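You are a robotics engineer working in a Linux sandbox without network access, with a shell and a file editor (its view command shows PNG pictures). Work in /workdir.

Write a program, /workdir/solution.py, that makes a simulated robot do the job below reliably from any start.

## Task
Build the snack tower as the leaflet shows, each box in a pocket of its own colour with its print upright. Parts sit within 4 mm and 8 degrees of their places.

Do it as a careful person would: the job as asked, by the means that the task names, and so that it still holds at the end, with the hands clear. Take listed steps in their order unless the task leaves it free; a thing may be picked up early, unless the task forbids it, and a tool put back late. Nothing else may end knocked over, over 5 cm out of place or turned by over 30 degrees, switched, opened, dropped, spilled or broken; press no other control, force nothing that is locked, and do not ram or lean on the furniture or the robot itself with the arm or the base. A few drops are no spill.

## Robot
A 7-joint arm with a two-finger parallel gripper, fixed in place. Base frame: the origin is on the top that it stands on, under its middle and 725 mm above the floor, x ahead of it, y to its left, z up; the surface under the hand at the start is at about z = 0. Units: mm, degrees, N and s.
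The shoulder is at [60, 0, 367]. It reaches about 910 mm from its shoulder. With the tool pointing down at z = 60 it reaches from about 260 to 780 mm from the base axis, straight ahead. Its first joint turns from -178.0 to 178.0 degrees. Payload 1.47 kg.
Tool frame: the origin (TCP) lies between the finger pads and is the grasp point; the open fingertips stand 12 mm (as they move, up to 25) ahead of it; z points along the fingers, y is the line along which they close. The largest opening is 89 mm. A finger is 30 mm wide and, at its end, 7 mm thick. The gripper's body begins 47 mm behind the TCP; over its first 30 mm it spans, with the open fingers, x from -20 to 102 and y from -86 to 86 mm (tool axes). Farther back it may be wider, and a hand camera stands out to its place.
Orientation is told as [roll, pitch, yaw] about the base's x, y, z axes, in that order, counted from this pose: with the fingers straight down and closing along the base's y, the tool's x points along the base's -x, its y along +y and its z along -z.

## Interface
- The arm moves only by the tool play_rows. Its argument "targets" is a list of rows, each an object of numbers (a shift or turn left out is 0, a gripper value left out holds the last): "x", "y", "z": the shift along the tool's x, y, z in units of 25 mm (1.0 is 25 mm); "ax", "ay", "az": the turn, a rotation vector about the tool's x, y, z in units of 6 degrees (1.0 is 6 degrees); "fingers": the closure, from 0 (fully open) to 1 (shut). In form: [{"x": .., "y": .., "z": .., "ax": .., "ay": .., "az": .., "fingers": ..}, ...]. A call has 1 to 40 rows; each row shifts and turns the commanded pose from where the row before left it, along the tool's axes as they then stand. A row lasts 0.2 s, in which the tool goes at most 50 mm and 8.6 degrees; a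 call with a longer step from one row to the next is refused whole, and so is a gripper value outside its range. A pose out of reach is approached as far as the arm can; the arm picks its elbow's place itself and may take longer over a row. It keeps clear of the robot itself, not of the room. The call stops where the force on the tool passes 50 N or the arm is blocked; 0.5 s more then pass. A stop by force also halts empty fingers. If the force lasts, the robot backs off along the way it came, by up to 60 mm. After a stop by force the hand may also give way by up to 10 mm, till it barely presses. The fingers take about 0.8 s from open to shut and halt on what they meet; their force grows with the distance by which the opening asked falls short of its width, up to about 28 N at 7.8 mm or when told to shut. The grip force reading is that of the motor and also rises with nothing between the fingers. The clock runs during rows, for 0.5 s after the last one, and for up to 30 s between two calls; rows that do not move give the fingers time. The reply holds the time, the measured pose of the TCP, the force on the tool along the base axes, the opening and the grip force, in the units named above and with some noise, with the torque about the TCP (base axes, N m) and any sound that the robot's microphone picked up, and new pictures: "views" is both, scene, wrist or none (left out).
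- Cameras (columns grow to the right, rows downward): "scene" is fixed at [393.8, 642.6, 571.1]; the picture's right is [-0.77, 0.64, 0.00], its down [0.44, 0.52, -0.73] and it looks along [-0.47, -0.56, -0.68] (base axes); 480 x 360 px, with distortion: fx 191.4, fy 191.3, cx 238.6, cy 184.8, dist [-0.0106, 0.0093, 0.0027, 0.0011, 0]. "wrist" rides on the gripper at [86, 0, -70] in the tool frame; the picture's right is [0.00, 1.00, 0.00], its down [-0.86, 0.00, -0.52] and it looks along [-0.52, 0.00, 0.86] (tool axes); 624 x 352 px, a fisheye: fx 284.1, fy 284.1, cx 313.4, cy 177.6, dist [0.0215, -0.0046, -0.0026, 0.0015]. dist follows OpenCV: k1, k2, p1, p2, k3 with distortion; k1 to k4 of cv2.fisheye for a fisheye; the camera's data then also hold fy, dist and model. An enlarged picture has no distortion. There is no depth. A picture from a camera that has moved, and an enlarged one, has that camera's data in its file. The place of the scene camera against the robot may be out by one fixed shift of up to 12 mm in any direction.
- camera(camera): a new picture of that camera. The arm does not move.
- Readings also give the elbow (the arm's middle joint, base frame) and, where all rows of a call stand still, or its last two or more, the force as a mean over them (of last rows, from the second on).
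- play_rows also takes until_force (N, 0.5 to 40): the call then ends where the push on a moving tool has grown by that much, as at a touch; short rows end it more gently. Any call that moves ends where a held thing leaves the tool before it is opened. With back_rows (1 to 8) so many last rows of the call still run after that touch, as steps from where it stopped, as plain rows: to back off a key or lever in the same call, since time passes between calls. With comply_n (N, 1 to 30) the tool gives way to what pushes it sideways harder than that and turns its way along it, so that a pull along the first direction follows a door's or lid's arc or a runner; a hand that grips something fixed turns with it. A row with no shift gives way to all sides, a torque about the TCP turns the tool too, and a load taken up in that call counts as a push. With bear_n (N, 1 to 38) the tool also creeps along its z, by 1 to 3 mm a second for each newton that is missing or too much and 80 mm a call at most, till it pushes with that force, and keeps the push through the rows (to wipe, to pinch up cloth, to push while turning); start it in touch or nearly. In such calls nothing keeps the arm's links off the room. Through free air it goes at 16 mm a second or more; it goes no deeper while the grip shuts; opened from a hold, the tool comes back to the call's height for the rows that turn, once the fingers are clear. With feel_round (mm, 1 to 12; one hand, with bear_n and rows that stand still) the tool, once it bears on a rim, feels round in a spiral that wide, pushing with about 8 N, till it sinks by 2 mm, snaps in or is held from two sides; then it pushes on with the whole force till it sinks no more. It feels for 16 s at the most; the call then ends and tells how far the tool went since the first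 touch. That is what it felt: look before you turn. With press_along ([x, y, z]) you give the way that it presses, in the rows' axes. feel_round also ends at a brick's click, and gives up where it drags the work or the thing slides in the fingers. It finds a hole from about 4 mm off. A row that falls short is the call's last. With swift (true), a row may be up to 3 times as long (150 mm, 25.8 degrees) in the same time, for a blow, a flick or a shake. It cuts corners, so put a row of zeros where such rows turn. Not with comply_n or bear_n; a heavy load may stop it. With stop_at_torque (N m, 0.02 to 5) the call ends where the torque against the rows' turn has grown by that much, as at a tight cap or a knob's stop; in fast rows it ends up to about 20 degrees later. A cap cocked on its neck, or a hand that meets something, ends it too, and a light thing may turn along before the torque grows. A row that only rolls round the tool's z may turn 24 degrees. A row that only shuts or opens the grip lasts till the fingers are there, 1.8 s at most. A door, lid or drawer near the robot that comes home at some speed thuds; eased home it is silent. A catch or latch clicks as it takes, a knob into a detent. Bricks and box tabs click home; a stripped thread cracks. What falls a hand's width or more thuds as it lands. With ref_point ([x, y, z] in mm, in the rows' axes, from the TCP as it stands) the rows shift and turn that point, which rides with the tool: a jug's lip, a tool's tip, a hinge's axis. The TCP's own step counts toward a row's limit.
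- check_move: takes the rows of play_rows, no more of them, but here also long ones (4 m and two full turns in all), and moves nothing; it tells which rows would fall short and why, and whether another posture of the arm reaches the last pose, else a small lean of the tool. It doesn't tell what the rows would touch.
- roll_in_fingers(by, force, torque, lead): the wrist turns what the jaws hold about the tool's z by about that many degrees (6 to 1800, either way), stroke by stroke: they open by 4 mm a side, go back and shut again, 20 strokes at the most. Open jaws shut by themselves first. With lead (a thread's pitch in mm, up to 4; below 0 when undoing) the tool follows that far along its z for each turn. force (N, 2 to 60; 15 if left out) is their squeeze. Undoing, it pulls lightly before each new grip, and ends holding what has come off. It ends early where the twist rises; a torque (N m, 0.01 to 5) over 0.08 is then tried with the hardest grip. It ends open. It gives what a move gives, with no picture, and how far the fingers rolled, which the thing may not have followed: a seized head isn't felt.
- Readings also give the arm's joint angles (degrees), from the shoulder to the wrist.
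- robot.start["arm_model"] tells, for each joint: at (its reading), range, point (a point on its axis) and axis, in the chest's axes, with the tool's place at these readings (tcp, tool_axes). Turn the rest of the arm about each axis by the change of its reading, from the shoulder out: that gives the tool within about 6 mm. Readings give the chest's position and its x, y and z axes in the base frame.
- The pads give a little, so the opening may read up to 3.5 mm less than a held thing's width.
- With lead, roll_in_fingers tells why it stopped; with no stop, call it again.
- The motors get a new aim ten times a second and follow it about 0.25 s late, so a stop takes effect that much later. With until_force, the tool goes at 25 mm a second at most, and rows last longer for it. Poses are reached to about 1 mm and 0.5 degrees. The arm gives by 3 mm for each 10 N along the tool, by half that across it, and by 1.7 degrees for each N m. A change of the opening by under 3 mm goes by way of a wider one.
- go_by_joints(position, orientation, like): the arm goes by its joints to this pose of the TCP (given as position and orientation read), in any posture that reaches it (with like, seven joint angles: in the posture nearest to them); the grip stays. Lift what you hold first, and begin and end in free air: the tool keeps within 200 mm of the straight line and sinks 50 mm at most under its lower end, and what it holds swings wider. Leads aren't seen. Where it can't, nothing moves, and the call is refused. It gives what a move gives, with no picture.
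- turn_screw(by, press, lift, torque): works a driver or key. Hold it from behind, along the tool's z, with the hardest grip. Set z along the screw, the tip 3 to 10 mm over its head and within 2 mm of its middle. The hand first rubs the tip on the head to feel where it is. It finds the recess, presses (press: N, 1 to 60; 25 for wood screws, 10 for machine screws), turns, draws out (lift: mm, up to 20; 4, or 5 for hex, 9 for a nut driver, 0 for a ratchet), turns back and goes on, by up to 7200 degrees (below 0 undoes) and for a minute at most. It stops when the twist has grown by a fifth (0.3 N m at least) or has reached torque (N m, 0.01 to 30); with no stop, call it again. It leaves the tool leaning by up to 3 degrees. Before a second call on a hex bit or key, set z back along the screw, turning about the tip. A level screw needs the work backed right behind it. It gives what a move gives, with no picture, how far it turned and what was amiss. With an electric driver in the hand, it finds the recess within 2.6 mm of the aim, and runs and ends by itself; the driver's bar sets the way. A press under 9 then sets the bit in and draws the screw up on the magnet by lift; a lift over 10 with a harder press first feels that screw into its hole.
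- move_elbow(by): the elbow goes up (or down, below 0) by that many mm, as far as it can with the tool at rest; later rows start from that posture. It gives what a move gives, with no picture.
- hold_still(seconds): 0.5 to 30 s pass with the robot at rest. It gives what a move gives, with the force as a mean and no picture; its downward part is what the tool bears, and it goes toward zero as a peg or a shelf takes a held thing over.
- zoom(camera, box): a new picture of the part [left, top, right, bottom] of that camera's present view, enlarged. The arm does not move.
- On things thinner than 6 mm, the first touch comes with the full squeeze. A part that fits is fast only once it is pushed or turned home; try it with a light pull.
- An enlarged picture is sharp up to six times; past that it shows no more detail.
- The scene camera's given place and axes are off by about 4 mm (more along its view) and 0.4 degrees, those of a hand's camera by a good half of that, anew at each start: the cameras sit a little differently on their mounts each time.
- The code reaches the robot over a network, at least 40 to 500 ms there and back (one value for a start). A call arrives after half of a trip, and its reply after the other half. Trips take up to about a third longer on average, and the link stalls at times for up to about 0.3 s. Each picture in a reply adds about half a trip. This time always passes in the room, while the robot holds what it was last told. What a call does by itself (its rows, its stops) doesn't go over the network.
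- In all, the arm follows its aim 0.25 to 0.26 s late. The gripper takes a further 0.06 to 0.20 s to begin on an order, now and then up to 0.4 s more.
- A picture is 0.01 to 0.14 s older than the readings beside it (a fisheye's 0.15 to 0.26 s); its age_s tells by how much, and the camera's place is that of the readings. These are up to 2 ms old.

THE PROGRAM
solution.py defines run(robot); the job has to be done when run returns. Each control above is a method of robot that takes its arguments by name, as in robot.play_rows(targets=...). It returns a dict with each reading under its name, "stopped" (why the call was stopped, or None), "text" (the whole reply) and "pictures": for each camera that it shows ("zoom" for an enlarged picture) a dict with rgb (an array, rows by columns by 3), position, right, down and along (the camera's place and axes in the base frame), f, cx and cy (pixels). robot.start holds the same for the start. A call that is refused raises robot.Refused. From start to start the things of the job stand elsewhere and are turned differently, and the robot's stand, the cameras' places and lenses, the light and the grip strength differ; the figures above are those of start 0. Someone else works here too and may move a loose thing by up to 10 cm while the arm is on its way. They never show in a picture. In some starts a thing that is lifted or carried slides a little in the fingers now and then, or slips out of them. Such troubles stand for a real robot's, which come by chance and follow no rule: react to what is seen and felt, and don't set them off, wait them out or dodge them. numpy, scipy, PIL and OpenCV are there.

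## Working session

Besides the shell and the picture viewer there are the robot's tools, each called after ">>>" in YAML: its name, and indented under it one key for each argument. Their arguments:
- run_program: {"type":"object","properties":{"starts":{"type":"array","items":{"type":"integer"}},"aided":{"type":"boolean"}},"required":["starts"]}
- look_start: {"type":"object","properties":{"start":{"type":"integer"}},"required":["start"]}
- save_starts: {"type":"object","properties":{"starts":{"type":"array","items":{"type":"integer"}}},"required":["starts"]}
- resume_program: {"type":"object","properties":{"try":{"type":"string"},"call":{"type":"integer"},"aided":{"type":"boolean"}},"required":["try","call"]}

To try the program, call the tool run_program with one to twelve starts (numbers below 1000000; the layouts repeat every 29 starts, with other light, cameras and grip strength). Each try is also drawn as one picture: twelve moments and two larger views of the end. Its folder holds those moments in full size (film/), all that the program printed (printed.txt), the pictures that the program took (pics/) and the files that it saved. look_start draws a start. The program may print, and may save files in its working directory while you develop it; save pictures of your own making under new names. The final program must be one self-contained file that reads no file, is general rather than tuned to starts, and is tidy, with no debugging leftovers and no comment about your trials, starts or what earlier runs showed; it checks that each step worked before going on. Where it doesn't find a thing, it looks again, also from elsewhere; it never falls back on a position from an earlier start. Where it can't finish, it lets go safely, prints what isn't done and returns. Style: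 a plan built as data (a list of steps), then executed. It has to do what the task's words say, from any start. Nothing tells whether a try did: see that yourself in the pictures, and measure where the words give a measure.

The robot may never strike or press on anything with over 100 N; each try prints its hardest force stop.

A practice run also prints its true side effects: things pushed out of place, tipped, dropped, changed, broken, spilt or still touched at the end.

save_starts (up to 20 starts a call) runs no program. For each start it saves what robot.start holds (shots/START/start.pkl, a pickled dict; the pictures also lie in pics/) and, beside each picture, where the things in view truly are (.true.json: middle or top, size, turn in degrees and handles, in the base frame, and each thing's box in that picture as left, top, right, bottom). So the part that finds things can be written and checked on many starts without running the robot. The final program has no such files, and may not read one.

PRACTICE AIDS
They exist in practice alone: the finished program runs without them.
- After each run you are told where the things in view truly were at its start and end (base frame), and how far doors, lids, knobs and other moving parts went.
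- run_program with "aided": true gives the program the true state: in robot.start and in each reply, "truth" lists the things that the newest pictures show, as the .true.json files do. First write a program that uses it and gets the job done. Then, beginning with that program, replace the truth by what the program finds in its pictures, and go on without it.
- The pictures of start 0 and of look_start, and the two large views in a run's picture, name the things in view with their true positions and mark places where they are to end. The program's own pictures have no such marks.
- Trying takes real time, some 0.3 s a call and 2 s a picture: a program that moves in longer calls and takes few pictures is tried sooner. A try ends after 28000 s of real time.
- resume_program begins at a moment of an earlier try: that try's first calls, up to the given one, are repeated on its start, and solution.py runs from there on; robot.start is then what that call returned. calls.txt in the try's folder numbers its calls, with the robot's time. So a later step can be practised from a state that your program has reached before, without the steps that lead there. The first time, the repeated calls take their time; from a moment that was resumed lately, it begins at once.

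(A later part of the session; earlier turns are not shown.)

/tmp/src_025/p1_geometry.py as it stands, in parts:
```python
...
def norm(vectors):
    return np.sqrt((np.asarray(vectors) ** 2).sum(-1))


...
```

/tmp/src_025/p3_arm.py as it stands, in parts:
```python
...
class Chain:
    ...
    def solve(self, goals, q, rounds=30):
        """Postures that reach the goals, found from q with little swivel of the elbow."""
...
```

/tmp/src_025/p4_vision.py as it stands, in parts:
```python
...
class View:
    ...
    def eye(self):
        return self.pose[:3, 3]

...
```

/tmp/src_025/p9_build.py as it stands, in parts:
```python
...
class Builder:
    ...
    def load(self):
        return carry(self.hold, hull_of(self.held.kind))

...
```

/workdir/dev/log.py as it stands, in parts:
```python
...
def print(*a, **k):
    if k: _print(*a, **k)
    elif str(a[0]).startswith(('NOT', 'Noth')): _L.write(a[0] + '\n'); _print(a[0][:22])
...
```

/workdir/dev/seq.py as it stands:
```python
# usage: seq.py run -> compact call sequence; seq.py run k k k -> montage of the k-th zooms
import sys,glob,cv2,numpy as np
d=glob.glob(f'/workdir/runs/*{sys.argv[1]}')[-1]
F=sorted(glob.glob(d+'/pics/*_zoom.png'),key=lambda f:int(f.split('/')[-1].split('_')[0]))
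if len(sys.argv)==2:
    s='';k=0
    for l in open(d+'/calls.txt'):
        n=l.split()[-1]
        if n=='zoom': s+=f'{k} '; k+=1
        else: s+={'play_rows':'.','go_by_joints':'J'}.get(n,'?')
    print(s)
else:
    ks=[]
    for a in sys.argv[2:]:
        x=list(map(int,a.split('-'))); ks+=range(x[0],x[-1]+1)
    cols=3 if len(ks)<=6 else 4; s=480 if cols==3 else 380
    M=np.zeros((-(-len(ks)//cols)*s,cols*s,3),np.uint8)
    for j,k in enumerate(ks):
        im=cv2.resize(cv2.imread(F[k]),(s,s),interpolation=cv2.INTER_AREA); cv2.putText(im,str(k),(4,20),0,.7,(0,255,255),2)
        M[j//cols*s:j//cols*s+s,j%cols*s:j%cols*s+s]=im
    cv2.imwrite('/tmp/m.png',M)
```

>>> run_program:
  starts: [91,92,93,94,95,96,97,98,99,100,101,102]
  aided: false

```text
start 91: the program ran to its end; ended at 879 s after 478 calls; force stops 0; side effects: none; picture: runs/025_start91/film.png
truly, at the start (base frame, mm): tower base middle [336.0, -323.0, 19.0], turned -7.0 degrees; centre post middle [133.0, -307.0, 50.0], turned 103.0 degrees; red wafer box middle [403.0, 164.0, 40.0], turned 140.0 degrees; blue wafer box middle [402.0, -124.0, 48.0], turned 170.0 degrees; red wafer box middle [169.0, 163.0, 40.0], turned -177.0 degrees; blue wafer box middle [131.0, -390.0, 40.0], turned -64.0 degrees; red wafer box middle [427.0, 46.0, 48.0], turned 104.0 degrees; blue wafer box middle [370.0, 191.0, 9.0], turned -29.0 degrees; red wafer box middle [350.0, -173.0, 40.0], turned -54.0 degrees; blue wafer box middle [257.0, 83.0, 48.0], turned -60.0 degrees; green mint box middle [194.0, -398.0, 28.0], turned 113.0 degrees; green mint box middle [109.0, -600.0, 28.0], turned 101.0 degrees; green mint box middle [69.0, -462.0, 28.0], turned 90.0 degrees; green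 mint box middle [150.0, -452.0, 28.0], turned 18.0 degrees; upper tier middle [401.0, -715.0, 37.0], turned 134.0 degrees; flower topper middle [452.0, -501.0, 35.0], turned -178.0 degrees
truly, at the end (base frame, mm): tower base middle [336.0, -322.0, 19.0], turned -6.0 degrees; red wafer box middle [328.0, -390.0, 52.0], turned -8.0 degrees; blue wafer box middle [283.0, -365.0, 52.0], turned 128.0 degrees; red wafer box middle [269.0, -314.0, 52.0], turned -96.0 degrees; blue wafer box middle [378.0, -375.0, 52.0], turned -142.0 degrees; red wafer box middle [403.0, -329.0, 52.0], turned -96.0 degrees; blue wafer box middle [293.0, -269.0, 52.0], turned -143.0 degrees; green mint box middle [341.0, -272.0, 132.0], turned 175.0 degrees; green mint box middle [387.0, -326.0, 132.0], turned 84.0 degrees; green mint box middle [285.0, -318.0, 132.0], turned -96.0 degrees; green mint box middle [331.0, -373.0, 132.0], turned -6.0 degrees; upper tier middle [336.0, -322.0, 125.0], turned -5.0 degrees; flower topper middle [336.0, -322.0, 167.0], turned 84.0 degrees; snack tower leaflet middle [597.0, -301.0, 133.0], turned -89.0 degrees; tier board middle [298.0, -635.0, 16.0], turned -90.0 degrees
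done: centre post into the base
done: red boxes into the red pockets
done: blue boxes into the blue pockets
done: upper tier onto the post
done: green boxes into the green pockets
done: flower into the tier's hub

start 92: the program ran to its end; ended at 845 s after 505 calls; force stops 0; side effects: none; picture: runs/025_start92/film.png
truly, at the start (base frame, mm): tower base middle [323.0, -280.0, 19.0], turned 79.0 degrees; centre post middle [452.0, -73.0, 50.0], turned 13.0 degrees; red wafer box middle [466.0, 99.0, 40.0], turned -1.0 degrees; blue wafer box middle [335.0, 101.0, 48.0], turned 2.0 degrees; red wafer box middle [379.0, -126.0, 40.0], turned 37.0 degrees; blue wafer box middle [344.0, 48.0, 48.0], turned -149.0 degrees; red wafer box middle [479.0, 198.0, 9.0], turned 109.0 degrees; blue wafer box middle [589.0, 1.0, 40.0], turned 16.0 degrees; red wafer box middle [283.0, 232.0, 9.0], turned -12.0 degrees; blue wafer box middle [254.0, -80.0, 48.0], turned 4.0 degrees; green mint box middle [139.0, -285.0, 28.0], turned -99.0 degrees; green mint box middle [87.0, -343.0, 28.0], turned -95.0 degrees; green mint box middle [78.0, -290.0, 28.0], turned 85.0 degrees; green mint box middle [136.0, -565.0, 18.0], turned -177.0 degrees; upper tier middle [438.0, -618.0, 37.0], turned -64.0 degrees; flower topper middle [158.0, -727.0, 35.0], turned -112.0 degrees
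truly, at the end (base frame, mm): tower base middle [322.0, -280.0, 19.0], turned 79.0 degrees; red wafer box middle [388.0, -293.0, 52.0], turned 79.0 degrees; blue wafer box middle [284.0, -224.0, 52.0], turned 35.0 degrees; red wafer box middle [310.0, -346.0, 52.0], turned -11.0 degrees; blue wafer box middle [379.0, -242.0, 52.0], turned 124.0 degrees; red wafer box middle [334.0, -212.0, 52.0], turned -11.0 degrees; blue wafer box middle [360.0, -337.0, 52.0], turned 34.0 degrees; blue wafer box middle [266.0, -318.0, 52.0], turned -56.0 degrees; green mint box middle [272.0, -269.0, 132.0], turned -101.0 degrees; green mint box middle [371.0, -290.0, 132.0], turned -102.0 degrees; green mint box middle [333.0, -230.0, 132.0], turned 169.0 degrees; green mint box middle [313.0, -329.0, 132.0], turned -12.0 degrees; upper tier middle [322.0, -280.0, 125.0], turned 168.0 degrees; flower topper middle [322.0, -280.0, 167.0], turned 139.0 degrees; snack tower leaflet middle [599.0, -266.0, 133.0], turned -91.0 degrees; tier board middle [317.0, -576.0, 16.0], turned -93.0 degrees
done: centre post into the base
done: red boxes into the red pockets
done: blue boxes into the blue pockets
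done: upper tier onto the post
done: green boxes into the green pockets
done: flower into the tier's hub

start 93: the program ran to its end; ended at 917 s after 556 calls; force stops 0; side effects: none; picture: runs/025_start93/film.png
truly, at the start (base frame, mm): tower base middle [423.0, 64.0, 19.0], turned -43.0 degrees; centre post middle [246.0, 549.0, 50.0], turned -29.0 degrees; red wafer box middle [215.0, 117.0, 40.0], turned -53.0 degrees; blue wafer box middle [209.0, 392.0, 48.0], turned -78.0 degrees; red wafer box middle [56.0, 316.0, 48.0], turned 141.0 degrees; blue wafer box middle [159.0, 306.0, 48.0], turned -69.0 degrees; red wafer box middle [345.0, 370.0, 20.0], turned -134.0 degrees; blue wafer box middle [168.0, 225.0, 48.0], turned 79.0 degrees; red wafer box middle [288.0, 180.0, 40.0], turned -166.0 degrees; blue wafer box middle [367.0, 239.0, 9.0], turned 49.0 degrees; green mint box middle [301.0, -38.0, 28.0], turned 87.0 degrees; green mint box middle [366.0, -146.0, 28.0], turned 14.0 degrees; green mint box middle [751.0, 83.0, 28.0], turned -36.0 degrees; green mint box middle [614.0, -331.0, 36.0], turned -81.0 degrees; upper tier middle [697.0, -198.0, 37.0], turned -135.0 degrees; flower topper middle [502.0, -145.0, 43.0], turned 93.0 degrees
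truly, at the end (base frame, mm): tower base middle [423.0, 64.0, 19.0], turned -43.0 degrees; centre post middle [423.0, 64.0, 62.0], turned -42.0 degrees; red wafer box middle [470.0, 114.0, 52.0], turned -43.0 degrees; blue wafer box middle [491.0, 67.0, 52.0], turned -89.0 degrees; red wafer box middle [473.0, 19.0, 52.0], turned -134.0 degrees; blue wafer box middle [425.0, -3.0, 52.0], turned 2.0 degrees; red wafer box middle [377.0, 15.0, 52.0], turned 136.0 degrees; blue wafer box middle [356.0, 62.0, 52.0], turned 91.0 degrees; green mint box middle [390.0, 27.0, 132.0], turned 137.0 degrees; green mint box middle [462.0, 30.0, 132.0], turned -133.0 degrees; green mint box middle [386.0, 98.0, 132.0], turned 47.0 degrees; green mint box middle [458.0, 101.0, 132.0], turned -43.0 degrees; upper tier middle [423.0, 64.0, 125.0], turned 137.0 degrees; flower topper middle [424.0, 64.0, 167.0], turned 137.0 degrees; tier board middle [570.0, -195.0, 16.0], turned -43.0 degrees; snack tower leaflet middle [567.0, 270.0, 133.0], turned -43.0 degrees
done: centre post into the base
done: red boxes into the red pockets
done: blue boxes into the blue pockets
done: upper tier onto the post
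done: green boxes into the green pockets
done: flower into the tier's hub

start 94: the program ran to its end; ended at 944 s after 578 calls; force stops 0; side effects: none; picture: runs/025_start94/film.png
truly, at the start (base frame, mm): tower base middle [475.0, 21.0, 19.0], turned -46.0 degrees; centre post middle [24.0, 265.0, 50.0], turned -4.0 degrees; red wafer box middle [267.0, 192.0, 48.0], turned 154.0 degrees; blue wafer box middle [190.0, 469.0, 40.0], turned -123.0 degrees; red wafer box middle [260.0, 316.0, 48.0], turned 80.0 degrees; blue wafer box middle [336.0, 360.0, 40.0], turned -168.0 degrees; red wafer box middle [378.0, 284.0, 40.0], turned 64.0 degrees; blue wafer box middle [379.0, 125.0, 40.0], turned -99.0 degrees; red wafer box middle [286.0, 42.0, 40.0], turned 64.0 degrees; blue wafer box middle [439.0, 223.0, 40.0], turned 138.0 degrees; green mint box middle [614.0, -440.0, 28.0], turned 126.0 degrees; green mint box middle [465.0, -363.0, 28.0], turned -15.0 degrees; green mint box middle [679.0, -15.0, 9.0], turned -146.0 degrees; green mint box middle [672.0, -435.0, 28.0], turned 166.0 degrees; upper tier middle [769.0, -283.0, 37.0], turned 63.0 degrees; flower topper middle [319.0, -200.0, 35.0], turned -110.0 degrees
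truly, at the end (base frame, mm): tower base middle [474.0, 22.0, 19.0], turned -46.0 degrees; centre post middle [473.0, 22.0, 62.0], turned -136.0 degrees; red wafer box middle [424.0, -24.0, 52.0], turned 134.0 degrees; blue wafer box middle [406.0, 24.0, 52.0], turned 89.0 degrees; red wafer box middle [521.0, -27.0, 52.0], turned -137.0 degrees; blue wafer box middle [542.0, 20.0, 52.0], turned 89.0 degrees; red wafer box middle [522.0, 68.0, 52.0], turned 134.0 degrees; blue wafer box middle [472.0, -46.0, 52.0], turned 178.0 degrees; green mint box middle [508.0, -15.0, 132.0], turned 44.0 degrees; green mint box middle [437.0, -13.0, 132.0], turned 133.0 degrees; green mint box middle [439.0, 58.0, 132.0], turned -136.0 degrees; green mint box middle [509.0, 58.0, 132.0], turned -46.0 degrees; upper tier middle [473.0, 22.0, 125.0], turned -46.0 degrees; flower topper middle [473.0, 23.0, 167.0], turned -76.0 degrees; snack tower leaflet middle [645.0, 193.0, 133.0], turned -45.0 degrees; tier board middle [670.0, -217.0, 16.0], turned -42.0 degrees
  the held thing left the tool; the commanded pose is now the measured one
  the green mint box slipped out
done: centre post into the base
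done: red boxes into the red pockets
done: blue boxes into the blue pockets
done: upper tier onto the post
done: green boxes into the green pockets
done: flower into the tier's hub

start 95: the program ran to its end; ended at 798 s after 480 calls; force stops 0; side effects: none; picture: runs/025_start95/film.png
truly, at the start (base frame, mm): tower base middle [305.0, -375.0, 19.0], turned 92.0 degrees; centre post middle [267.0, -57.0, 58.0], turned 105.0 degrees; red wafer box middle [370.0, 188.0, 40.0], turned 65.0 degrees; blue wafer box middle [261.0, 119.0, 48.0], turned -7.0 degrees; red wafer box middle [484.0, -48.0, 20.0], turned 141.0 degrees; blue wafer box middle [452.0, -197.0, 40.0], turned 77.0 degrees; red wafer box middle [290.0, 188.0, 40.0], turned 93.0 degrees; blue wafer box middle [255.0, 19.0, 48.0], turned 103.0 degrees; red wafer box middle [281.0, -209.0, 40.0], turned -134.0 degrees; blue wafer box middle [197.0, -193.0, 40.0], turned -92.0 degrees; green mint box middle [462.0, -410.0, 28.0], turned 94.0 degrees; green mint box middle [164.0, -354.0, 28.0], turned 91.0 degrees; green mint box middle [60.0, -657.0, 28.0], turned 105.0 degrees; green mint box middle [82.0, -506.0, 28.0], turned 147.0 degrees; upper tier middle [400.0, -759.0, 37.0], turned -74.0 degrees; flower topper middle [91.0, -434.0, 35.0], turned -48.0 degrees
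truly, at the end (base frame, mm): tower base middle [305.0, -375.0, 19.0], turned 92.0 degrees; red wafer box middle [238.0, -377.0, 52.0], turned 92.0 degrees; blue wafer box middle [351.0, -324.0, 52.0], turned -43.0 degrees; red wafer box middle [372.0, -372.0, 52.0], turned -87.0 degrees; blue wafer box middle [259.0, -425.0, 52.0], turned -43.0 degrees; red wafer box middle [308.0, -443.0, 52.0], turned 2.0 degrees; blue wafer box middle [356.0, -421.0, 52.0], turned 47.0 degrees; green mint box middle [307.0, -426.0, 132.0], turned -177.0 degrees; green mint box middle [304.0, -324.0, 132.0], turned -177.0 degrees; green mint box middle [356.0, -371.0, 132.0], turned 92.0 degrees; green mint box middle [255.0, -376.0, 132.0], turned -87.0 degrees; upper tier middle [305.0, -374.0, 125.0], turned 93.0 degrees; flower topper middle [305.0, -374.0, 167.0], turned 2.0 degrees; snack tower leaflet middle [594.0, -309.0, 133.0], turned -90.0 degrees; tier board middle [320.0, -662.0, 16.0], turned -86.0 degrees
done: centre post into the base
done: red boxes into the red pockets
done: blue boxes into the blue pockets
done: upper tier onto the post
done: green boxes into the green pockets
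done: flower into the tier's hub

start 96: the program ran to its end; ended at 1123 s after 697 calls; force stops 0; side effects: none; picture: runs/025_start96/film.png
truly, at the start (base frame, mm): tower base middle [359.0, -272.0, 19.0], turned 84.0 degrees; centre post middle [483.0, -33.0, 21.0], turned 107.0 degrees; red wafer box middle [271.0, 73.0, 48.0], turned 76.0 degrees; blue wafer box middle [576.0, 88.0, 40.0], turned -3.0 degrees; red wafer box middle [494.0, 85.0, 9.0], turned 109.0 degrees; blue wafer box middle [130.0, -345.0, 40.0], turned 68.0 degrees; red wafer box middle [339.0, 73.0, 48.0], turned -64.0 degrees; blue wafer box middle [424.0, 218.0, 40.0], turned 136.0 degrees; red wafer box middle [233.0, -5.0, 48.0], turned 175.0 degrees; blue wafer box middle [298.0, -118.0, 40.0], turned 132.0 degrees; green mint box middle [577.0, -529.0, 28.0], turned -139.0 degrees; green mint box middle [188.0, -440.0, 9.0], turned -27.0 degrees; green mint box middle [206.0, -317.0, 28.0], turned -43.0 degrees; green mint box middle [167.0, -549.0, 36.0], turned 10.0 degrees; upper tier middle [330.0, -727.0, 37.0], turned -21.0 degrees; flower topper middle [447.0, -428.0, 35.0], turned 86.0 degrees
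truly, at the end (base frame, mm): tower base middle [359.0, -272.0, 19.0], turned 84.0 degrees; centre post middle [360.0, -272.0, 62.0], turned 85.0 degrees; red wafer box middle [353.0, -339.0, 52.0], turned -6.0 degrees; blue wafer box middle [401.0, -325.0, 52.0], turned 39.0 degrees; red wafer box middle [427.0, -278.0, 52.0], turned -96.0 degrees; blue wafer box middle [307.0, -314.0, 52.0], turned -50.0 degrees; blue wafer box middle [412.0, -229.0, 52.0], turned 130.0 degrees; green mint box middle [411.0, -276.0, 132.0], turned -95.0 degrees; green mint box middle [309.0, -268.0, 132.0], turned -94.0 degrees; green mint box middle [364.0, -221.0, 132.0], turned -4.0 degrees; green mint box middle [356.0, -324.0, 132.0], turned 176.0 degrees; upper tier middle [360.0, -272.0, 125.0], turned 176.0 degrees; flower topper middle [360.0, -273.0, 167.0], turned 146.0 degrees; snack tower leaflet middle [593.0, -270.0, 133.0], turned -90.0 degrees; tier board middle [277.0, -611.0, 16.0], turned -87.0 degrees
done: centre post into the base
done: red boxes into the red pockets
done: blue boxes into the blue pockets
done: upper tier onto the post
done: green boxes into the green pockets
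done: flower into the tier's hub

start 97: the program ran to its end; ended at 887 s after 493 calls; force stops 0; side effects: none; picture: runs/025_start97/film.png
truly, at the start (base frame, mm): tower base middle [396.0, 68.0, 19.0], turned 141.0 degrees; centre post middle [310.0, 371.0, 50.0], turned 113.0 degrees; red wafer box middle [364.0, 286.0, 40.0], turned -68.0 degrees; blue wafer box middle [37.0, 453.0, 9.0], turned 56.0 degrees; red wafer box middle [39.0, 351.0, 48.0], turned -138.0 degrees; blue wafer box middle [263.0, 154.0, 40.0], turned 66.0 degrees; red wafer box middle [279.0, 233.0, 48.0], turned -84.0 degrees; blue wafer box middle [165.0, 325.0, 48.0], turned 117.0 degrees; red wafer box middle [177.0, 502.0, 9.0], turned 140.0 degrees; blue wafer box middle [77.0, 292.0, 48.0], turned -15.0 degrees; green mint box middle [640.0, -43.0, 36.0], turned -101.0 degrees; green mint box middle [512.0, -104.0, 36.0], turned 11.0 degrees; green mint box middle [306.0, -157.0, 28.0], turned -121.0 degrees; green mint box middle [409.0, -197.0, 9.0], turned -53.0 degrees; upper tier middle [712.0, -233.0, 37.0], turned -123.0 degrees; flower topper middle [542.0, -356.0, 14.0], turned -47.0 degrees
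truly, at the end (base frame, mm): tower base middle [395.0, 67.0, 19.0], turned 141.0 degrees; red wafer box middle [438.0, 120.0, 52.0], turned -40.0 degrees; blue wafer box middle [328.0, 61.0, 52.0], turned 96.0 degrees; red wafer box middle [448.0, 24.0, 52.0], turned -130.0 degrees; blue wafer box middle [402.0, 0.0, 52.0], turned 6.0 degrees; red wafer box middle [352.0, 13.0, 52.0], turned 141.0 degrees; blue wafer box middle [463.0, 73.0, 52.0], turned -84.0 degrees; green mint box middle [437.0, 35.0, 132.0], turned -129.0 degrees; green mint box middle [427.0, 107.0, 132.0], turned -37.0 degrees; green mint box middle [365.0, 27.0, 132.0], turned -38.0 degrees; green mint box middle [356.0, 99.0, 132.0], turned 52.0 degrees; upper tier middle [396.0, 67.0, 125.0], turned 52.0 degrees; flower topper middle [397.0, 68.0, 167.0], turned -68.0 degrees; snack tower leaflet middle [575.0, 264.0, 133.0], turned -45.0 degrees; tier board middle [602.0, -168.0, 16.0], turned -50.0 degrees
done: centre post into the base
done: red boxes into the red pockets
done: blue boxes into the blue pockets
done: upper tier onto the post
done: green boxes into the green pockets
done: flower into the tier's hub

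start 98: the program ran to its end; ended at 1510 s after 884 calls; force stops 0; side effects: none; picture: runs/025_start98/film.png
truly, at the start (base frame, mm): tower base middle [337.0, 372.0, 19.0], turned 4.0 degrees; centre post middle [-181.0, 208.0, 50.0], turned 151.0 degrees; red wafer box middle [90.0, 335.0, 48.0], turned 155.0 degrees; blue wafer box middle [72.0, 264.0, 48.0], turned 174.0 degrees; red wafer box middle [184.0, 244.0, 9.0], turned -171.0 degrees; blue wafer box middle [-92.0, 269.0, 48.0], turned 168.0 degrees; red wafer box middle [207.0, 315.0, 9.0], turned 61.0 degrees; blue wafer box middle [50.0, 569.0, 40.0], turned 94.0 degrees; red wafer box middle [-95.0, 499.0, 20.0], turned 96.0 degrees; blue wafer box middle [133.0, 470.0, 40.0], turned -24.0 degrees; green mint box middle [629.0, 485.0, 18.0], turned -102.0 degrees; green mint box middle [502.0, 420.0, 36.0], turned -8.0 degrees; green mint box middle [651.0, 130.0, 9.0], turned -173.0 degrees; green mint box middle [373.0, 142.0, 28.0], turned -143.0 degrees; upper tier middle [722.0, 338.0, 37.0], turned -1.0 degrees; flower topper middle [540.0, 308.0, 43.0], turned -30.0 degrees
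truly, at the end (base frame, mm): tower base middle [337.0, 371.0, 19.0], turned 3.0 degrees; red wafer box middle [341.0, 303.0, 52.0], turned -176.0 degrees; red wafer box middle [406.0, 375.0, 52.0], turned 94.0 degrees; blue wafer box middle [382.0, 422.0, 52.0], turned 137.0 degrees; red wafer box middle [333.0, 439.0, 52.0], turned -176.0 degrees; blue wafer box middle [388.0, 325.0, 52.0], turned -131.0 degrees; green mint box middle [341.0, 320.0, 132.0], turned -176.0 degrees; green mint box middle [332.0, 421.0, 132.0], turned 5.0 degrees; green mint box middle [388.0, 375.0, 132.0], turned 94.0 degrees; green mint box middle [286.0, 366.0, 132.0], turned -85.0 degrees; upper tier middle [337.0, 371.0, 125.0], turned -176.0 degrees; flower topper middle [337.0, 371.0, 167.0], turned -25.0 degrees; snack tower leaflet middle [414.0, 596.0, 133.0], turned -1.0 degrees; tier board middle [635.0, 298.0, 16.0], turned 0.0 degrees
  the red wafer box wasn't gripped well
  the red wafer box wasn't gripped well
  the red wafer box wasn't gripped well
  the red wafer box doesn't go in
  the green mint box isn't where it was
done: centre post into the base
done: red boxes into the red pockets
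done: blue boxes into the blue pockets
done: upper tier onto the post
done: green boxes into the green pockets
done: flower into the tier's hub

start 99: the program ran to its end; ended at 1052 s after 682 calls; force stops 0; side effects: none; picture: runs/025_start99/film.png
truly, at the start (base frame, mm): tower base middle [259.0, 182.0, 19.0], turned -90.0 degrees; centre post middle [393.0, 325.0, 50.0], turned -20.0 degrees; red wafer box middle [221.0, 623.0, 48.0], turned 8.0 degrees; blue wafer box middle [261.0, 325.0, 40.0], turned -131.0 degrees; red wafer box middle [490.0, 630.0, 9.0], turned -65.0 degrees; blue wafer box middle [352.0, 454.0, 48.0], turned -60.0 degrees; red wafer box middle [457.0, 399.0, 40.0], turned -112.0 degrees; blue wafer box middle [254.0, 539.0, 48.0], turned 77.0 degrees; red wafer box middle [485.0, 432.0, 9.0], turned -130.0 degrees; blue wafer box middle [155.0, 676.0, 40.0], turned -165.0 degrees; green mint box middle [423.0, 35.0, 28.0], turned 54.0 degrees; green mint box middle [271.0, -103.0, 36.0], turned 100.0 degrees; green mint box middle [145.0, -194.0, 9.0], turned 121.0 degrees; green mint box middle [143.0, -297.0, 9.0], turned -58.0 degrees; upper tier middle [440.0, -206.0, 37.0], turned 59.0 degrees; flower topper middle [325.0, 30.0, 35.0], turned -60.0 degrees
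truly, at the end (base frame, mm): tower base middle [260.0, 181.0, 19.0], turned -91.0 degrees; centre post middle [260.0, 181.0, 62.0], turned -1.0 degrees; red wafer box middle [328.0, 180.0, 52.0], turned -90.0 degrees; blue wafer box middle [308.0, 228.0, 52.0], turned -46.0 degrees; red wafer box middle [258.0, 113.0, 52.0], turned 0.0 degrees; blue wafer box middle [308.0, 132.0, 52.0], turned -135.0 degrees; red wafer box middle [260.0, 249.0, 52.0], turned -1.0 degrees; blue wafer box middle [211.0, 133.0, 52.0], turned 134.0 degrees; blue wafer box middle [211.0, 230.0, 52.0], turned 44.0 degrees; green mint box middle [312.0, 181.0, 132.0], turned -90.0 degrees; green mint box middle [260.0, 131.0, 132.0], turned 179.0 degrees; green mint box middle [210.0, 181.0, 132.0], turned 89.0 degrees; green mint box middle [260.0, 232.0, 132.0], turned 0.0 degrees; upper tier middle [261.0, 181.0, 125.0], turned 89.0 degrees; flower topper middle [261.0, 180.0, 167.0], turned 0.0 degrees; tier board middle [309.0, -161.0, 16.0], turned -88.0 degrees
done: centre post into the base
done: red boxes into the red pockets
done: blue boxes into the blue pockets
done: upper tier onto the post
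done: green boxes into the green pockets
done: flower into the tier's hub

start 100: the program ran to its end; ended at 819 s after 491 calls; force stops 0; side effects: none; picture: runs/025_start100/film.png
truly, at the start (base frame, mm): tower base middle [321.0, -316.0, 19.0], turned 179.0 degrees; centre post middle [471.0, -147.0, 33.0], turned 81.0 degrees; red wafer box middle [328.0, 191.0, 9.0], turned -175.0 degrees; blue wafer box middle [359.0, -180.0, 40.0], turned -166.0 degrees; red wafer box middle [248.0, -105.0, 48.0], turned -104.0 degrees; blue wafer box middle [238.0, -38.0, 48.0], turned 11.0 degrees; red wafer box middle [264.0, 211.0, 40.0], turned 65.0 degrees; blue wafer box middle [535.0, 117.0, 40.0], turned -22.0 degrees; red wafer box middle [348.0, -128.0, 48.0], turned 79.0 degrees; blue wafer box middle [313.0, 30.0, 48.0], turned 150.0 degrees; green mint box middle [122.0, -300.0, 28.0], turned 149.0 degrees; green mint box middle [214.0, -460.0, 28.0], turned -173.0 degrees; green mint box middle [436.0, -562.0, 36.0], turned 108.0 degrees; green mint box middle [78.0, -721.0, 28.0], turned 49.0 degrees; upper tier middle [374.0, -726.0, 37.0], turned -13.0 degrees; flower topper middle [69.0, -411.0, 35.0], turned 170.0 degrees
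truly, at the end (base frame, mm): tower base middle [320.0, -316.0, 19.0], turned 180.0 degrees; red wafer box middle [319.0, -384.0, 52.0], turned 0.0 degrees; blue wafer box middle [272.0, -364.0, 52.0], turned 136.0 degrees; red wafer box middle [252.0, -316.0, 52.0], turned -89.0 degrees; blue wafer box middle [368.0, -268.0, 52.0], turned -44.0 degrees; red wafer box middle [321.0, -247.0, 52.0], turned 0.0 degrees; blue wafer box middle [369.0, -364.0, 52.0], turned -135.0 degrees; red wafer box middle [388.0, -316.0, 52.0], turned 90.0 degrees; blue wafer box middle [273.0, -269.0, 52.0], turned 45.0 degrees; green mint box middle [321.0, -266.0, 132.0], turned 180.0 degrees; green mint box middle [321.0, -368.0, 132.0], turned -1.0 degrees; green mint box middle [270.0, -315.0, 132.0], turned 90.0 degrees; green mint box middle [372.0, -316.0, 132.0], turned -90.0 degrees; upper tier middle [321.0, -316.0, 125.0], turned 180.0 degrees; flower topper middle [321.0, -317.0, 167.0], turned -150.0 degrees; snack tower leaflet middle [593.0, -320.0, 133.0], turned -90.0 degrees
done: centre post into the base
done: red boxes into the red pockets
done: blue boxes into the blue pockets
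done: upper tier onto the post
done: green boxes into the green pockets
done: flower into the tier's hub

start 101: the program ran to its end; ended at 922 s after 544 calls; force stops 0; side effects: none; picture: runs/025_start101/film.png
truly, at the start (base frame, mm): tower base middle [515.0, -150.0, 19.0], turned -45.0 degrees; centre post middle [195.0, 255.0, 50.0], turned -35.0 degrees; red wafer box middle [176.0, 117.0, 48.0], turned 134.0 degrees; blue wafer box middle [470.0, 168.0, 40.0], turned 81.0 degrees; red wafer box middle [363.0, -192.0, 40.0], turned 97.0 degrees; blue wafer box middle [265.0, 19.0, 48.0], turned 125.0 degrees; red wafer box middle [508.0, 82.0, 40.0], turned 158.0 degrees; blue wafer box middle [458.0, -19.0, 40.0], turned -107.0 degrees; red wafer box middle [563.0, 11.0, 40.0], turned 166.0 degrees; blue wafer box middle [271.0, 110.0, 48.0], turned 180.0 degrees; green mint box middle [534.0, -325.0, 28.0], turned -32.0 degrees; green mint box middle [854.0, -164.0, 28.0], turned 46.0 degrees; green mint box middle [661.0, -209.0, 28.0], turned -98.0 degrees; green mint box middle [573.0, -459.0, 9.0], turned -23.0 degrees; upper tier middle [783.0, -402.0, 37.0], turned 65.0 degrees; flower topper middle [567.0, -554.0, 35.0], turned 61.0 degrees
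truly, at the end (base frame, mm): tower base middle [515.0, -150.0, 19.0], turned -45.0 degrees; red wafer box middle [563.0, -101.0, 52.0], turned 134.0 degrees; blue wafer box middle [516.0, -82.0, 52.0], turned 179.0 degrees; red wafer box middle [467.0, -101.0, 52.0], turned -134.0 degrees; blue wafer box middle [583.0, -150.0, 52.0], turned 89.0 degrees; red wafer box middle [467.0, -198.0, 52.0], turned -44.0 degrees; blue wafer box middle [447.0, -150.0, 52.0], turned 91.0 degrees; red wafer box middle [563.0, -197.0, 52.0], turned 45.0 degrees; blue wafer box middle [514.0, -217.0, 52.0], turned 180.0 degrees; green mint box middle [551.0, -114.0, 132.0], turned 135.0 degrees; green mint box middle [551.0, -186.0, 132.0], turned -135.0 degrees; green mint box middle [479.0, -186.0, 132.0], turned 135.0 degrees; green mint box middle [478.0, -113.0, 132.0], turned 45.0 degrees; upper tier middle [515.0, -150.0, 125.0], turned -45.0 degrees; flower topper middle [514.0, -149.0, 167.0], turned -105.0 degrees; tier board middle [730.0, -380.0, 16.0], turned -45.0 degrees
  the held thing left the tool; the commanded pose is now the measured one
  the blue wafer box slipped out
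done: centre post into the base
done: red boxes into the red pockets
done: blue boxes into the blue pockets
done: upper tier onto the post
done: green boxes into the green pockets
done: flower into the tier's hub

start 102: the program ran to its end; ended at 1630 s after 673 calls; force stops 0; side effects: none; picture: runs/025_start102/film.png
truly, at the start (base frame, mm): tower base middle [417.0, 348.0, 19.0], turned 95.0 degrees; centre post middle [-104.0, 357.0, 50.0], turned 49.0 degrees; red wafer box middle [264.0, 281.0, 40.0], turned -1.0 degrees; blue wafer box middle [138.0, 537.0, 40.0], turned 140.0 degrees; red wafer box middle [28.0, 555.0, 40.0], turned -126.0 degrees; blue wafer box middle [273.0, 424.0, 40.0], turned 81.0 degrees; red wafer box middle [527.0, 135.0, 40.0], turned 113.0 degrees; blue wafer box middle [156.0, 478.0, 40.0], turned 85.0 degrees; red wafer box middle [-116.0, 265.0, 40.0], turned -178.0 degrees; blue wafer box middle [287.0, 315.0, 16.0], turned 64.0 degrees; green mint box middle [500.0, 64.0, 28.0], turned -154.0 degrees; green mint box middle [497.0, 208.0, 28.0], turned 172.0 degrees; green mint box middle [737.0, 129.0, 28.0], turned 33.0 degrees; green mint box middle [650.0, 494.0, 9.0], turned -13.0 degrees; upper tier middle [804.0, 411.0, 37.0], turned 25.0 degrees; flower topper middle [655.0, 299.0, 43.0], turned 51.0 degrees
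truly, at the end (base frame, mm): tower base middle [417.0, 349.0, 19.0], turned 95.0 degrees; red wafer box middle [411.0, 416.0, 52.0], turned -176.0 degrees; blue wafer box middle [460.0, 401.0, 52.0], turned 140.0 degrees; red wafer box middle [485.0, 354.0, 52.0], turned -85.0 degrees; blue wafer box middle [468.0, 304.0, 52.0], turned 50.0 degrees; red wafer box middle [422.0, 280.0, 52.0], turned 4.0 degrees; blue wafer box middle [365.0, 392.0, 52.0], turned 50.0 degrees; green mint box middle [367.0, 346.0, 132.0], turned 95.0 degrees; green mint box middle [421.0, 298.0, 132.0], turned 3.0 degrees; green mint box middle [413.0, 400.0, 132.0], turned -174.0 degrees; green mint box middle [467.0, 353.0, 132.0], turned -86.0 degrees; upper tier middle [417.0, 349.0, 125.0], turned -86.0 degrees; snack tower leaflet middle [420.0, 593.0, 133.0], turned 0.0 degrees; tier board middle [761.0, 318.0, 16.0], turned 7.0 degrees
  the flower topper isn't where it was
  the flower topper can't be taken
  the flower topper can't be taken
  the flower topper can't be taken
  the flower topper can't be taken
  the flower topper can't be taken
  the flower topper can't be taken
  the flower topper can't be taken
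  the flower topper can't be taken
  the flower topper can't be taken
  the flower topper can't be taken
  the flower topper can't be taken
done: centre post into the base
done: red boxes into the red pockets
done: blue boxes into the blue pockets
done: upper tier onto the post
done: green boxes into the green pockets
NOT DONE: flower into the tier's hub
```

```bash
cd /workdir; python3 dev/seq.py 025_start102 | cut -c600-2000
```

```text
........JJJ87 ..88 .......89 J90 J91 .J92 .....JJJJ93 ..94 .......J95 J96 .JJJ97 ....JJJ98 ..99 .......100 JJ101 .J102 .JJJJ103 J104 J105 J106 J107 .JJ108 J109 J110 J111 J112 .JJ113 J114 J115 J116 J117 .JJ118 J119 J120 J121 J122 .JJ123 JJ124 J125 J126 J127 .JJ128 J129 J130 J131 J132 .JJ133 JJ134 J135 J136 J137 .JJ138 J139 J140 J141 J142 .JJ143 J144 J145 J146 J147 .JJ148 J149 J150 J151 J152 .JJ153 J154 J155 J156 J157 .JJ158 JJ159 J160 
```

View /workdir/runs/025_start102/film.png

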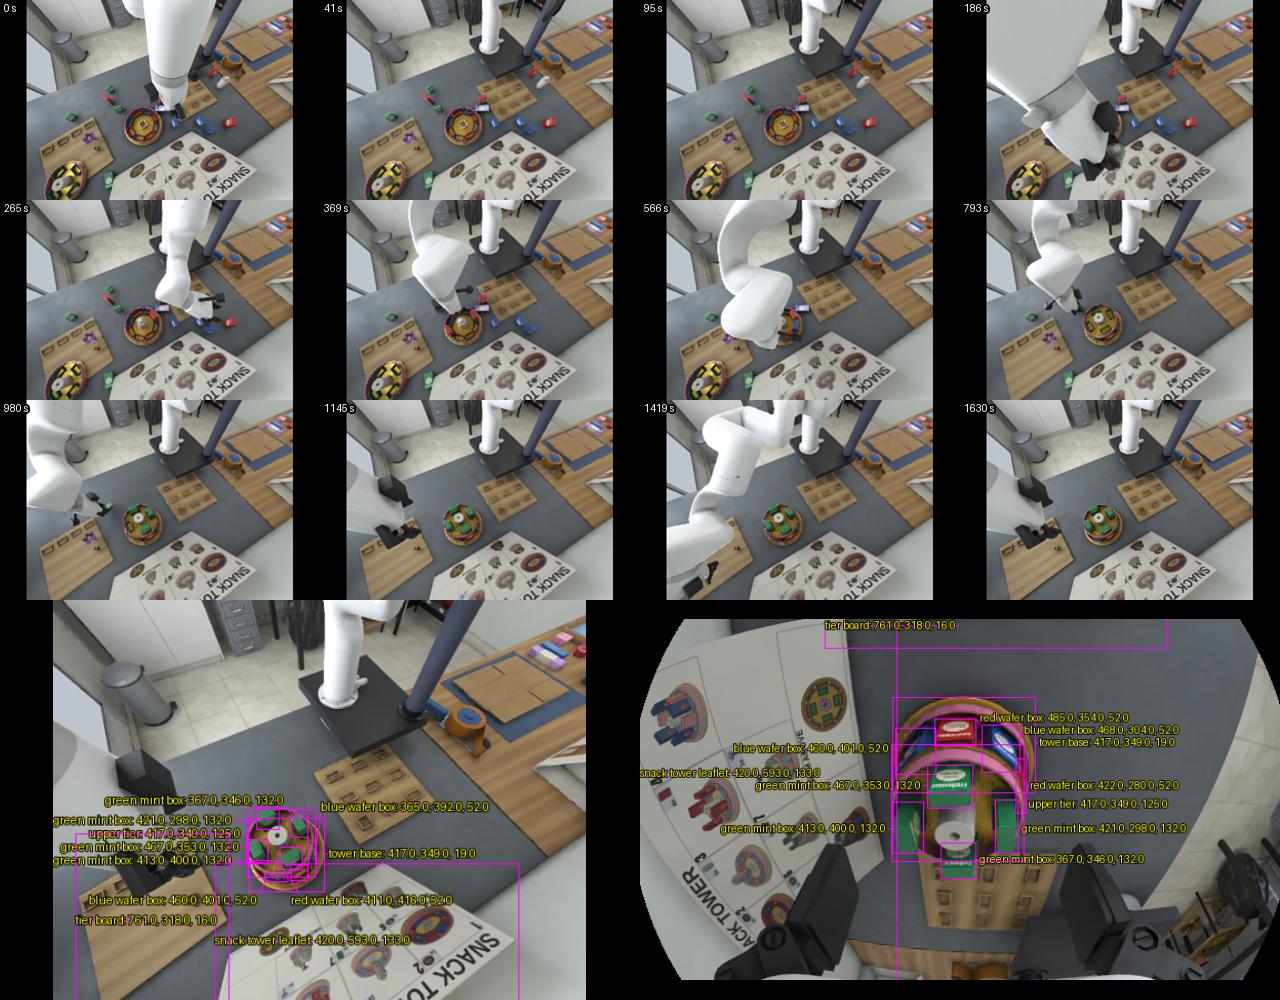

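```bash
cd /workdir && python3 dev/seq.py 025_start102 101-107 111 112 116 117 121
```

```text
(no output)
```

View /tmp/m.png

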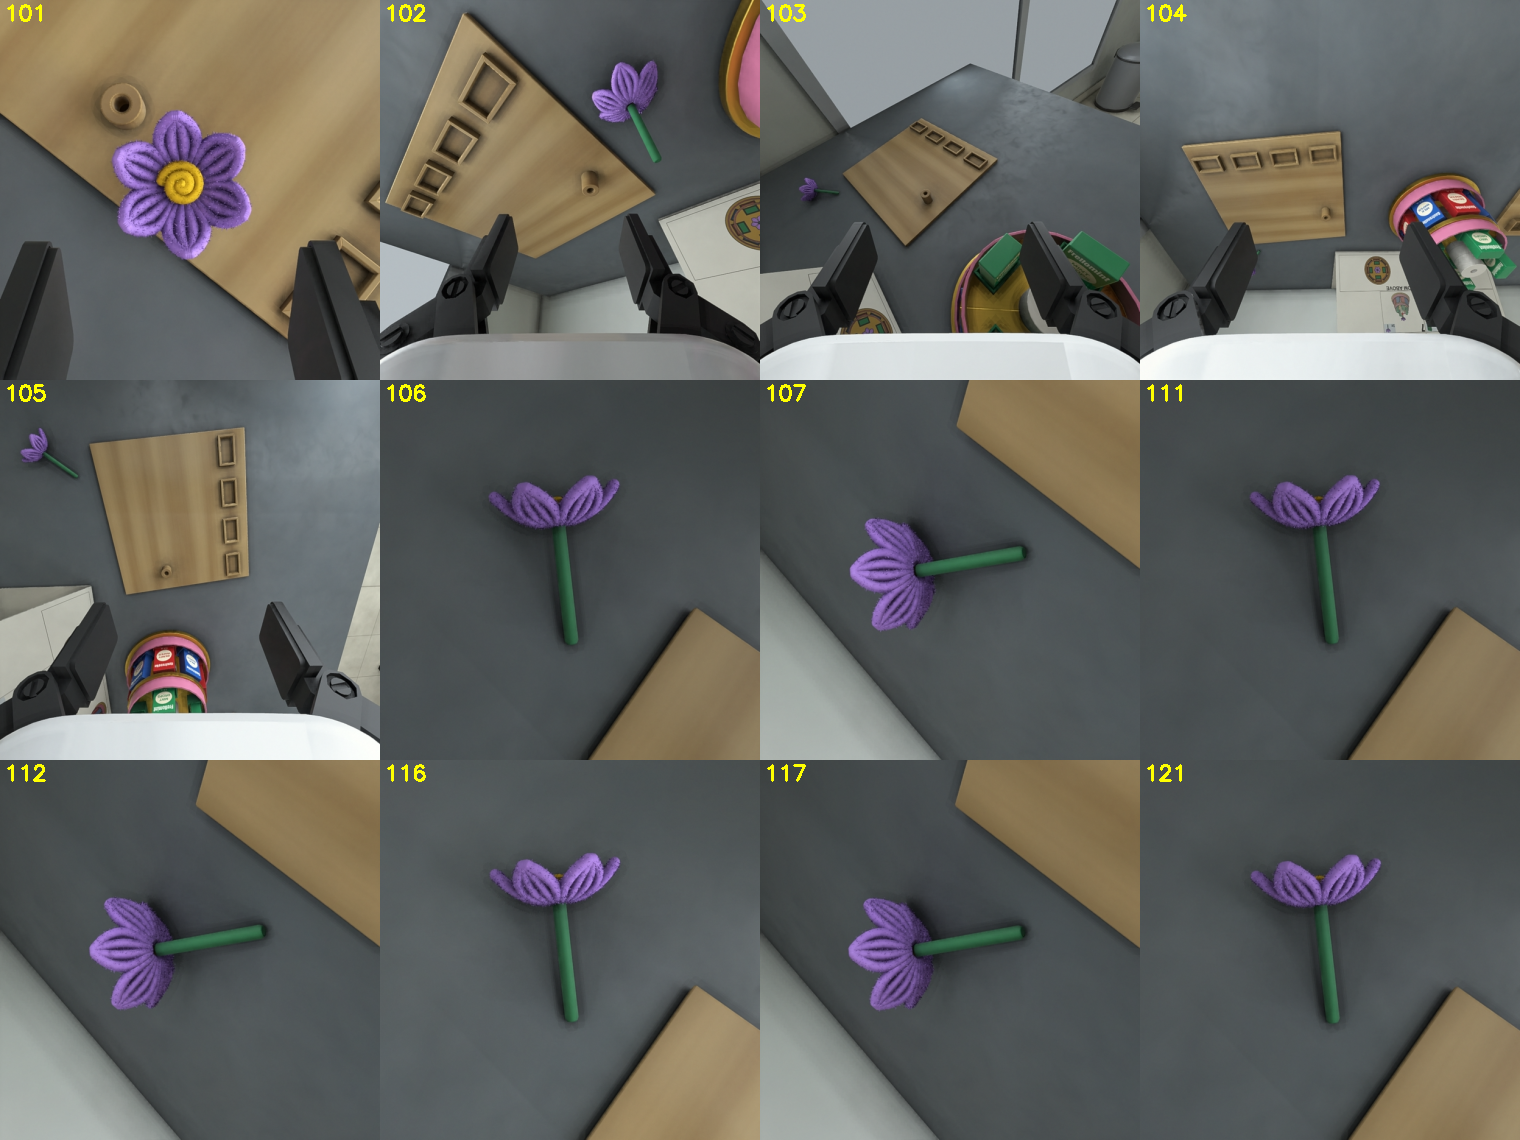

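```bash
cd /workdir && cat dev/lib.py | head -40; cat > /tmp/tri.py <<'EOF'
import glob,json,cv2,numpy as np
F=sorted(glob.glob('/workdir/runs/025_start102/pics/*_zoom.png'),key=lambda f:int(f.split('/')[-1].split('_')[0]))
for hue,name in (((120,150),'bloom'),((65,90),'stem')):
    A=np.zeros((3,3));b=np.zeros(3)
    for k in (106,107):
        im=cv2.imread(F[k]);c=json.load(open(F[k][:-4]+'.json'));h=cv2.cvtColor(im,cv2.COLOR_BGR2HSV)
        m=(h[...,0]>hue[0])&(h[...,0]<hue[1])&(h[...,1]>80);v,u=np.nonzero(m)
        d=np.array(c['right'])*(u.mean()-c['cx'])/c['f']+np.array(c['down'])*(v.mean()-c['cy'])/c['f']+np.array(c['along']);d/=np.linalg.norm(d)
        P=np.eye(3)-np.outer(d,d);A+=P;b+=P@np.array(c['position'])
    p=np.linalg.solve(A,b);print(name,p.round(),np.linalg.norm(p-[60,0,367]).round())
EOF
python3 /tmp/tri.py
```

```text
import glob,json,os,sys,pickle,time
for _f in sorted(glob.glob('/workdir/src/p*.py')): exec(compile(open(_f).read(),_f,'exec'))
KINDS={k.name:k for k in (RED_BOX,BLUE_BOX,GREEN_BOX,BASE,POST,TIER,FLOWER)}
def loadpic(f):
    f=os.path.splitext(f)[0]; j=json.load(open(f+'.json')); j['rgb']=cv2.imread(f+'.png')[...,::-1].copy(); return j
def loadview(f,lens,opening=OPEN):
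    v=View(loadpic(f),lens); v.hand=placed(finger_solids(opening)+PALM[:1],v.reported@inverse(MOUNT)); v.name=f; return v
def truth(s):
    T={}
    for c in ('scene','wrist'):
        for t in json.load(open(f'/workdir/shots/{s%29}/pics/000_{c}.true.json'))['things']: T[(t['name'],tuple(t['centre']))]=t
    return list(T.values())
def true_thing(t):
    k=KINDS[t['name']]; c=t['centre']
    return Thing(k,shift(c[0],c[1],c[2]-k.half[2])@turn('z',t['yaw']))
def draw(v,things,others=(),scale=1,gain=1.3,im=None,all_edges=False):
    if im is None: im=cv2.resize(np.clip(v.raw[...,::-1]*gain,0,255).astype(np.uint8),None,fx=scale,fy=scale,interpolation=cv2.INTER_CUBIC)
    for th in things:
        oth=[s for o in things if o is not th for s in o.solids]+list(others)
        pitch=float(max(1,4*norm(th.middle-v.eye)/v.f/scale))
        P=np.vstack([edges_of(s,v.eye,pitch)[0] for s in th.solids]) if all_edges else carry(th.pose,contour_of(th,v,oth,pitch).points)
        uv,d=v.project(P)
        for u in ((uv[(d>5)&v.shows(uv,0)]+.5)*scale-.5): cv2.circle(im,(int(round(u[0])),int(round(u[1]))),1 if all_edges else 0,(255,0,255) if all_edges else (0,255,255),-1)
    return im
def sheet(ims,cols,path='/tmp/m.png',size=None):
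    if size: ims=[cv2.resize(i,(size,int(size*i.shape[0]/i.shape[1])),interpolation=cv2.INTER_AREA) for i in ims]
    h=max(i.shape[0] for i in ims); w=max(i.shape[1] for i in ims); M=np.zeros((-(-len(ims)//cols)*h,cols*w,3),np.uint8)
    for k,i in enumerate(ims): M[k//cols*h:k//cols*h+i.shape[0],k%cols*w:k%cols*w+i.shape[1]]=i
    cv2.imwrite(path,M)
np.set_printoptions(precision=2,suppress=True,linewidth=170)
def load_data(path):
    D=pickle.load(open(path,'rb')); lens=Lens(); out={'table':D['table'],'lens':lens}
    for k in D:
        if not isinstance(D[k],list): continue
        out[k]=[]
        for p in D[k]:
            p=dict(p); p['rgb']=cv2.imdecode(p['rgb'],1); v=View(p,lens)
            v.hand=placed(finger_solids(p.get('width',OPEN))+PALM[:1],v.reported@inverse(MOUNT)); v.truth=p.get('truth'); v.tool=p.get('tool'); out[k].append(v)
    return out
def show(v,gain=1.3,scale=1): return draw(v,[],gain=gain,scale=scale)
bloom [868. 539.  24.] 1030.0
stem [847. 513.   6.] 1007.0
```

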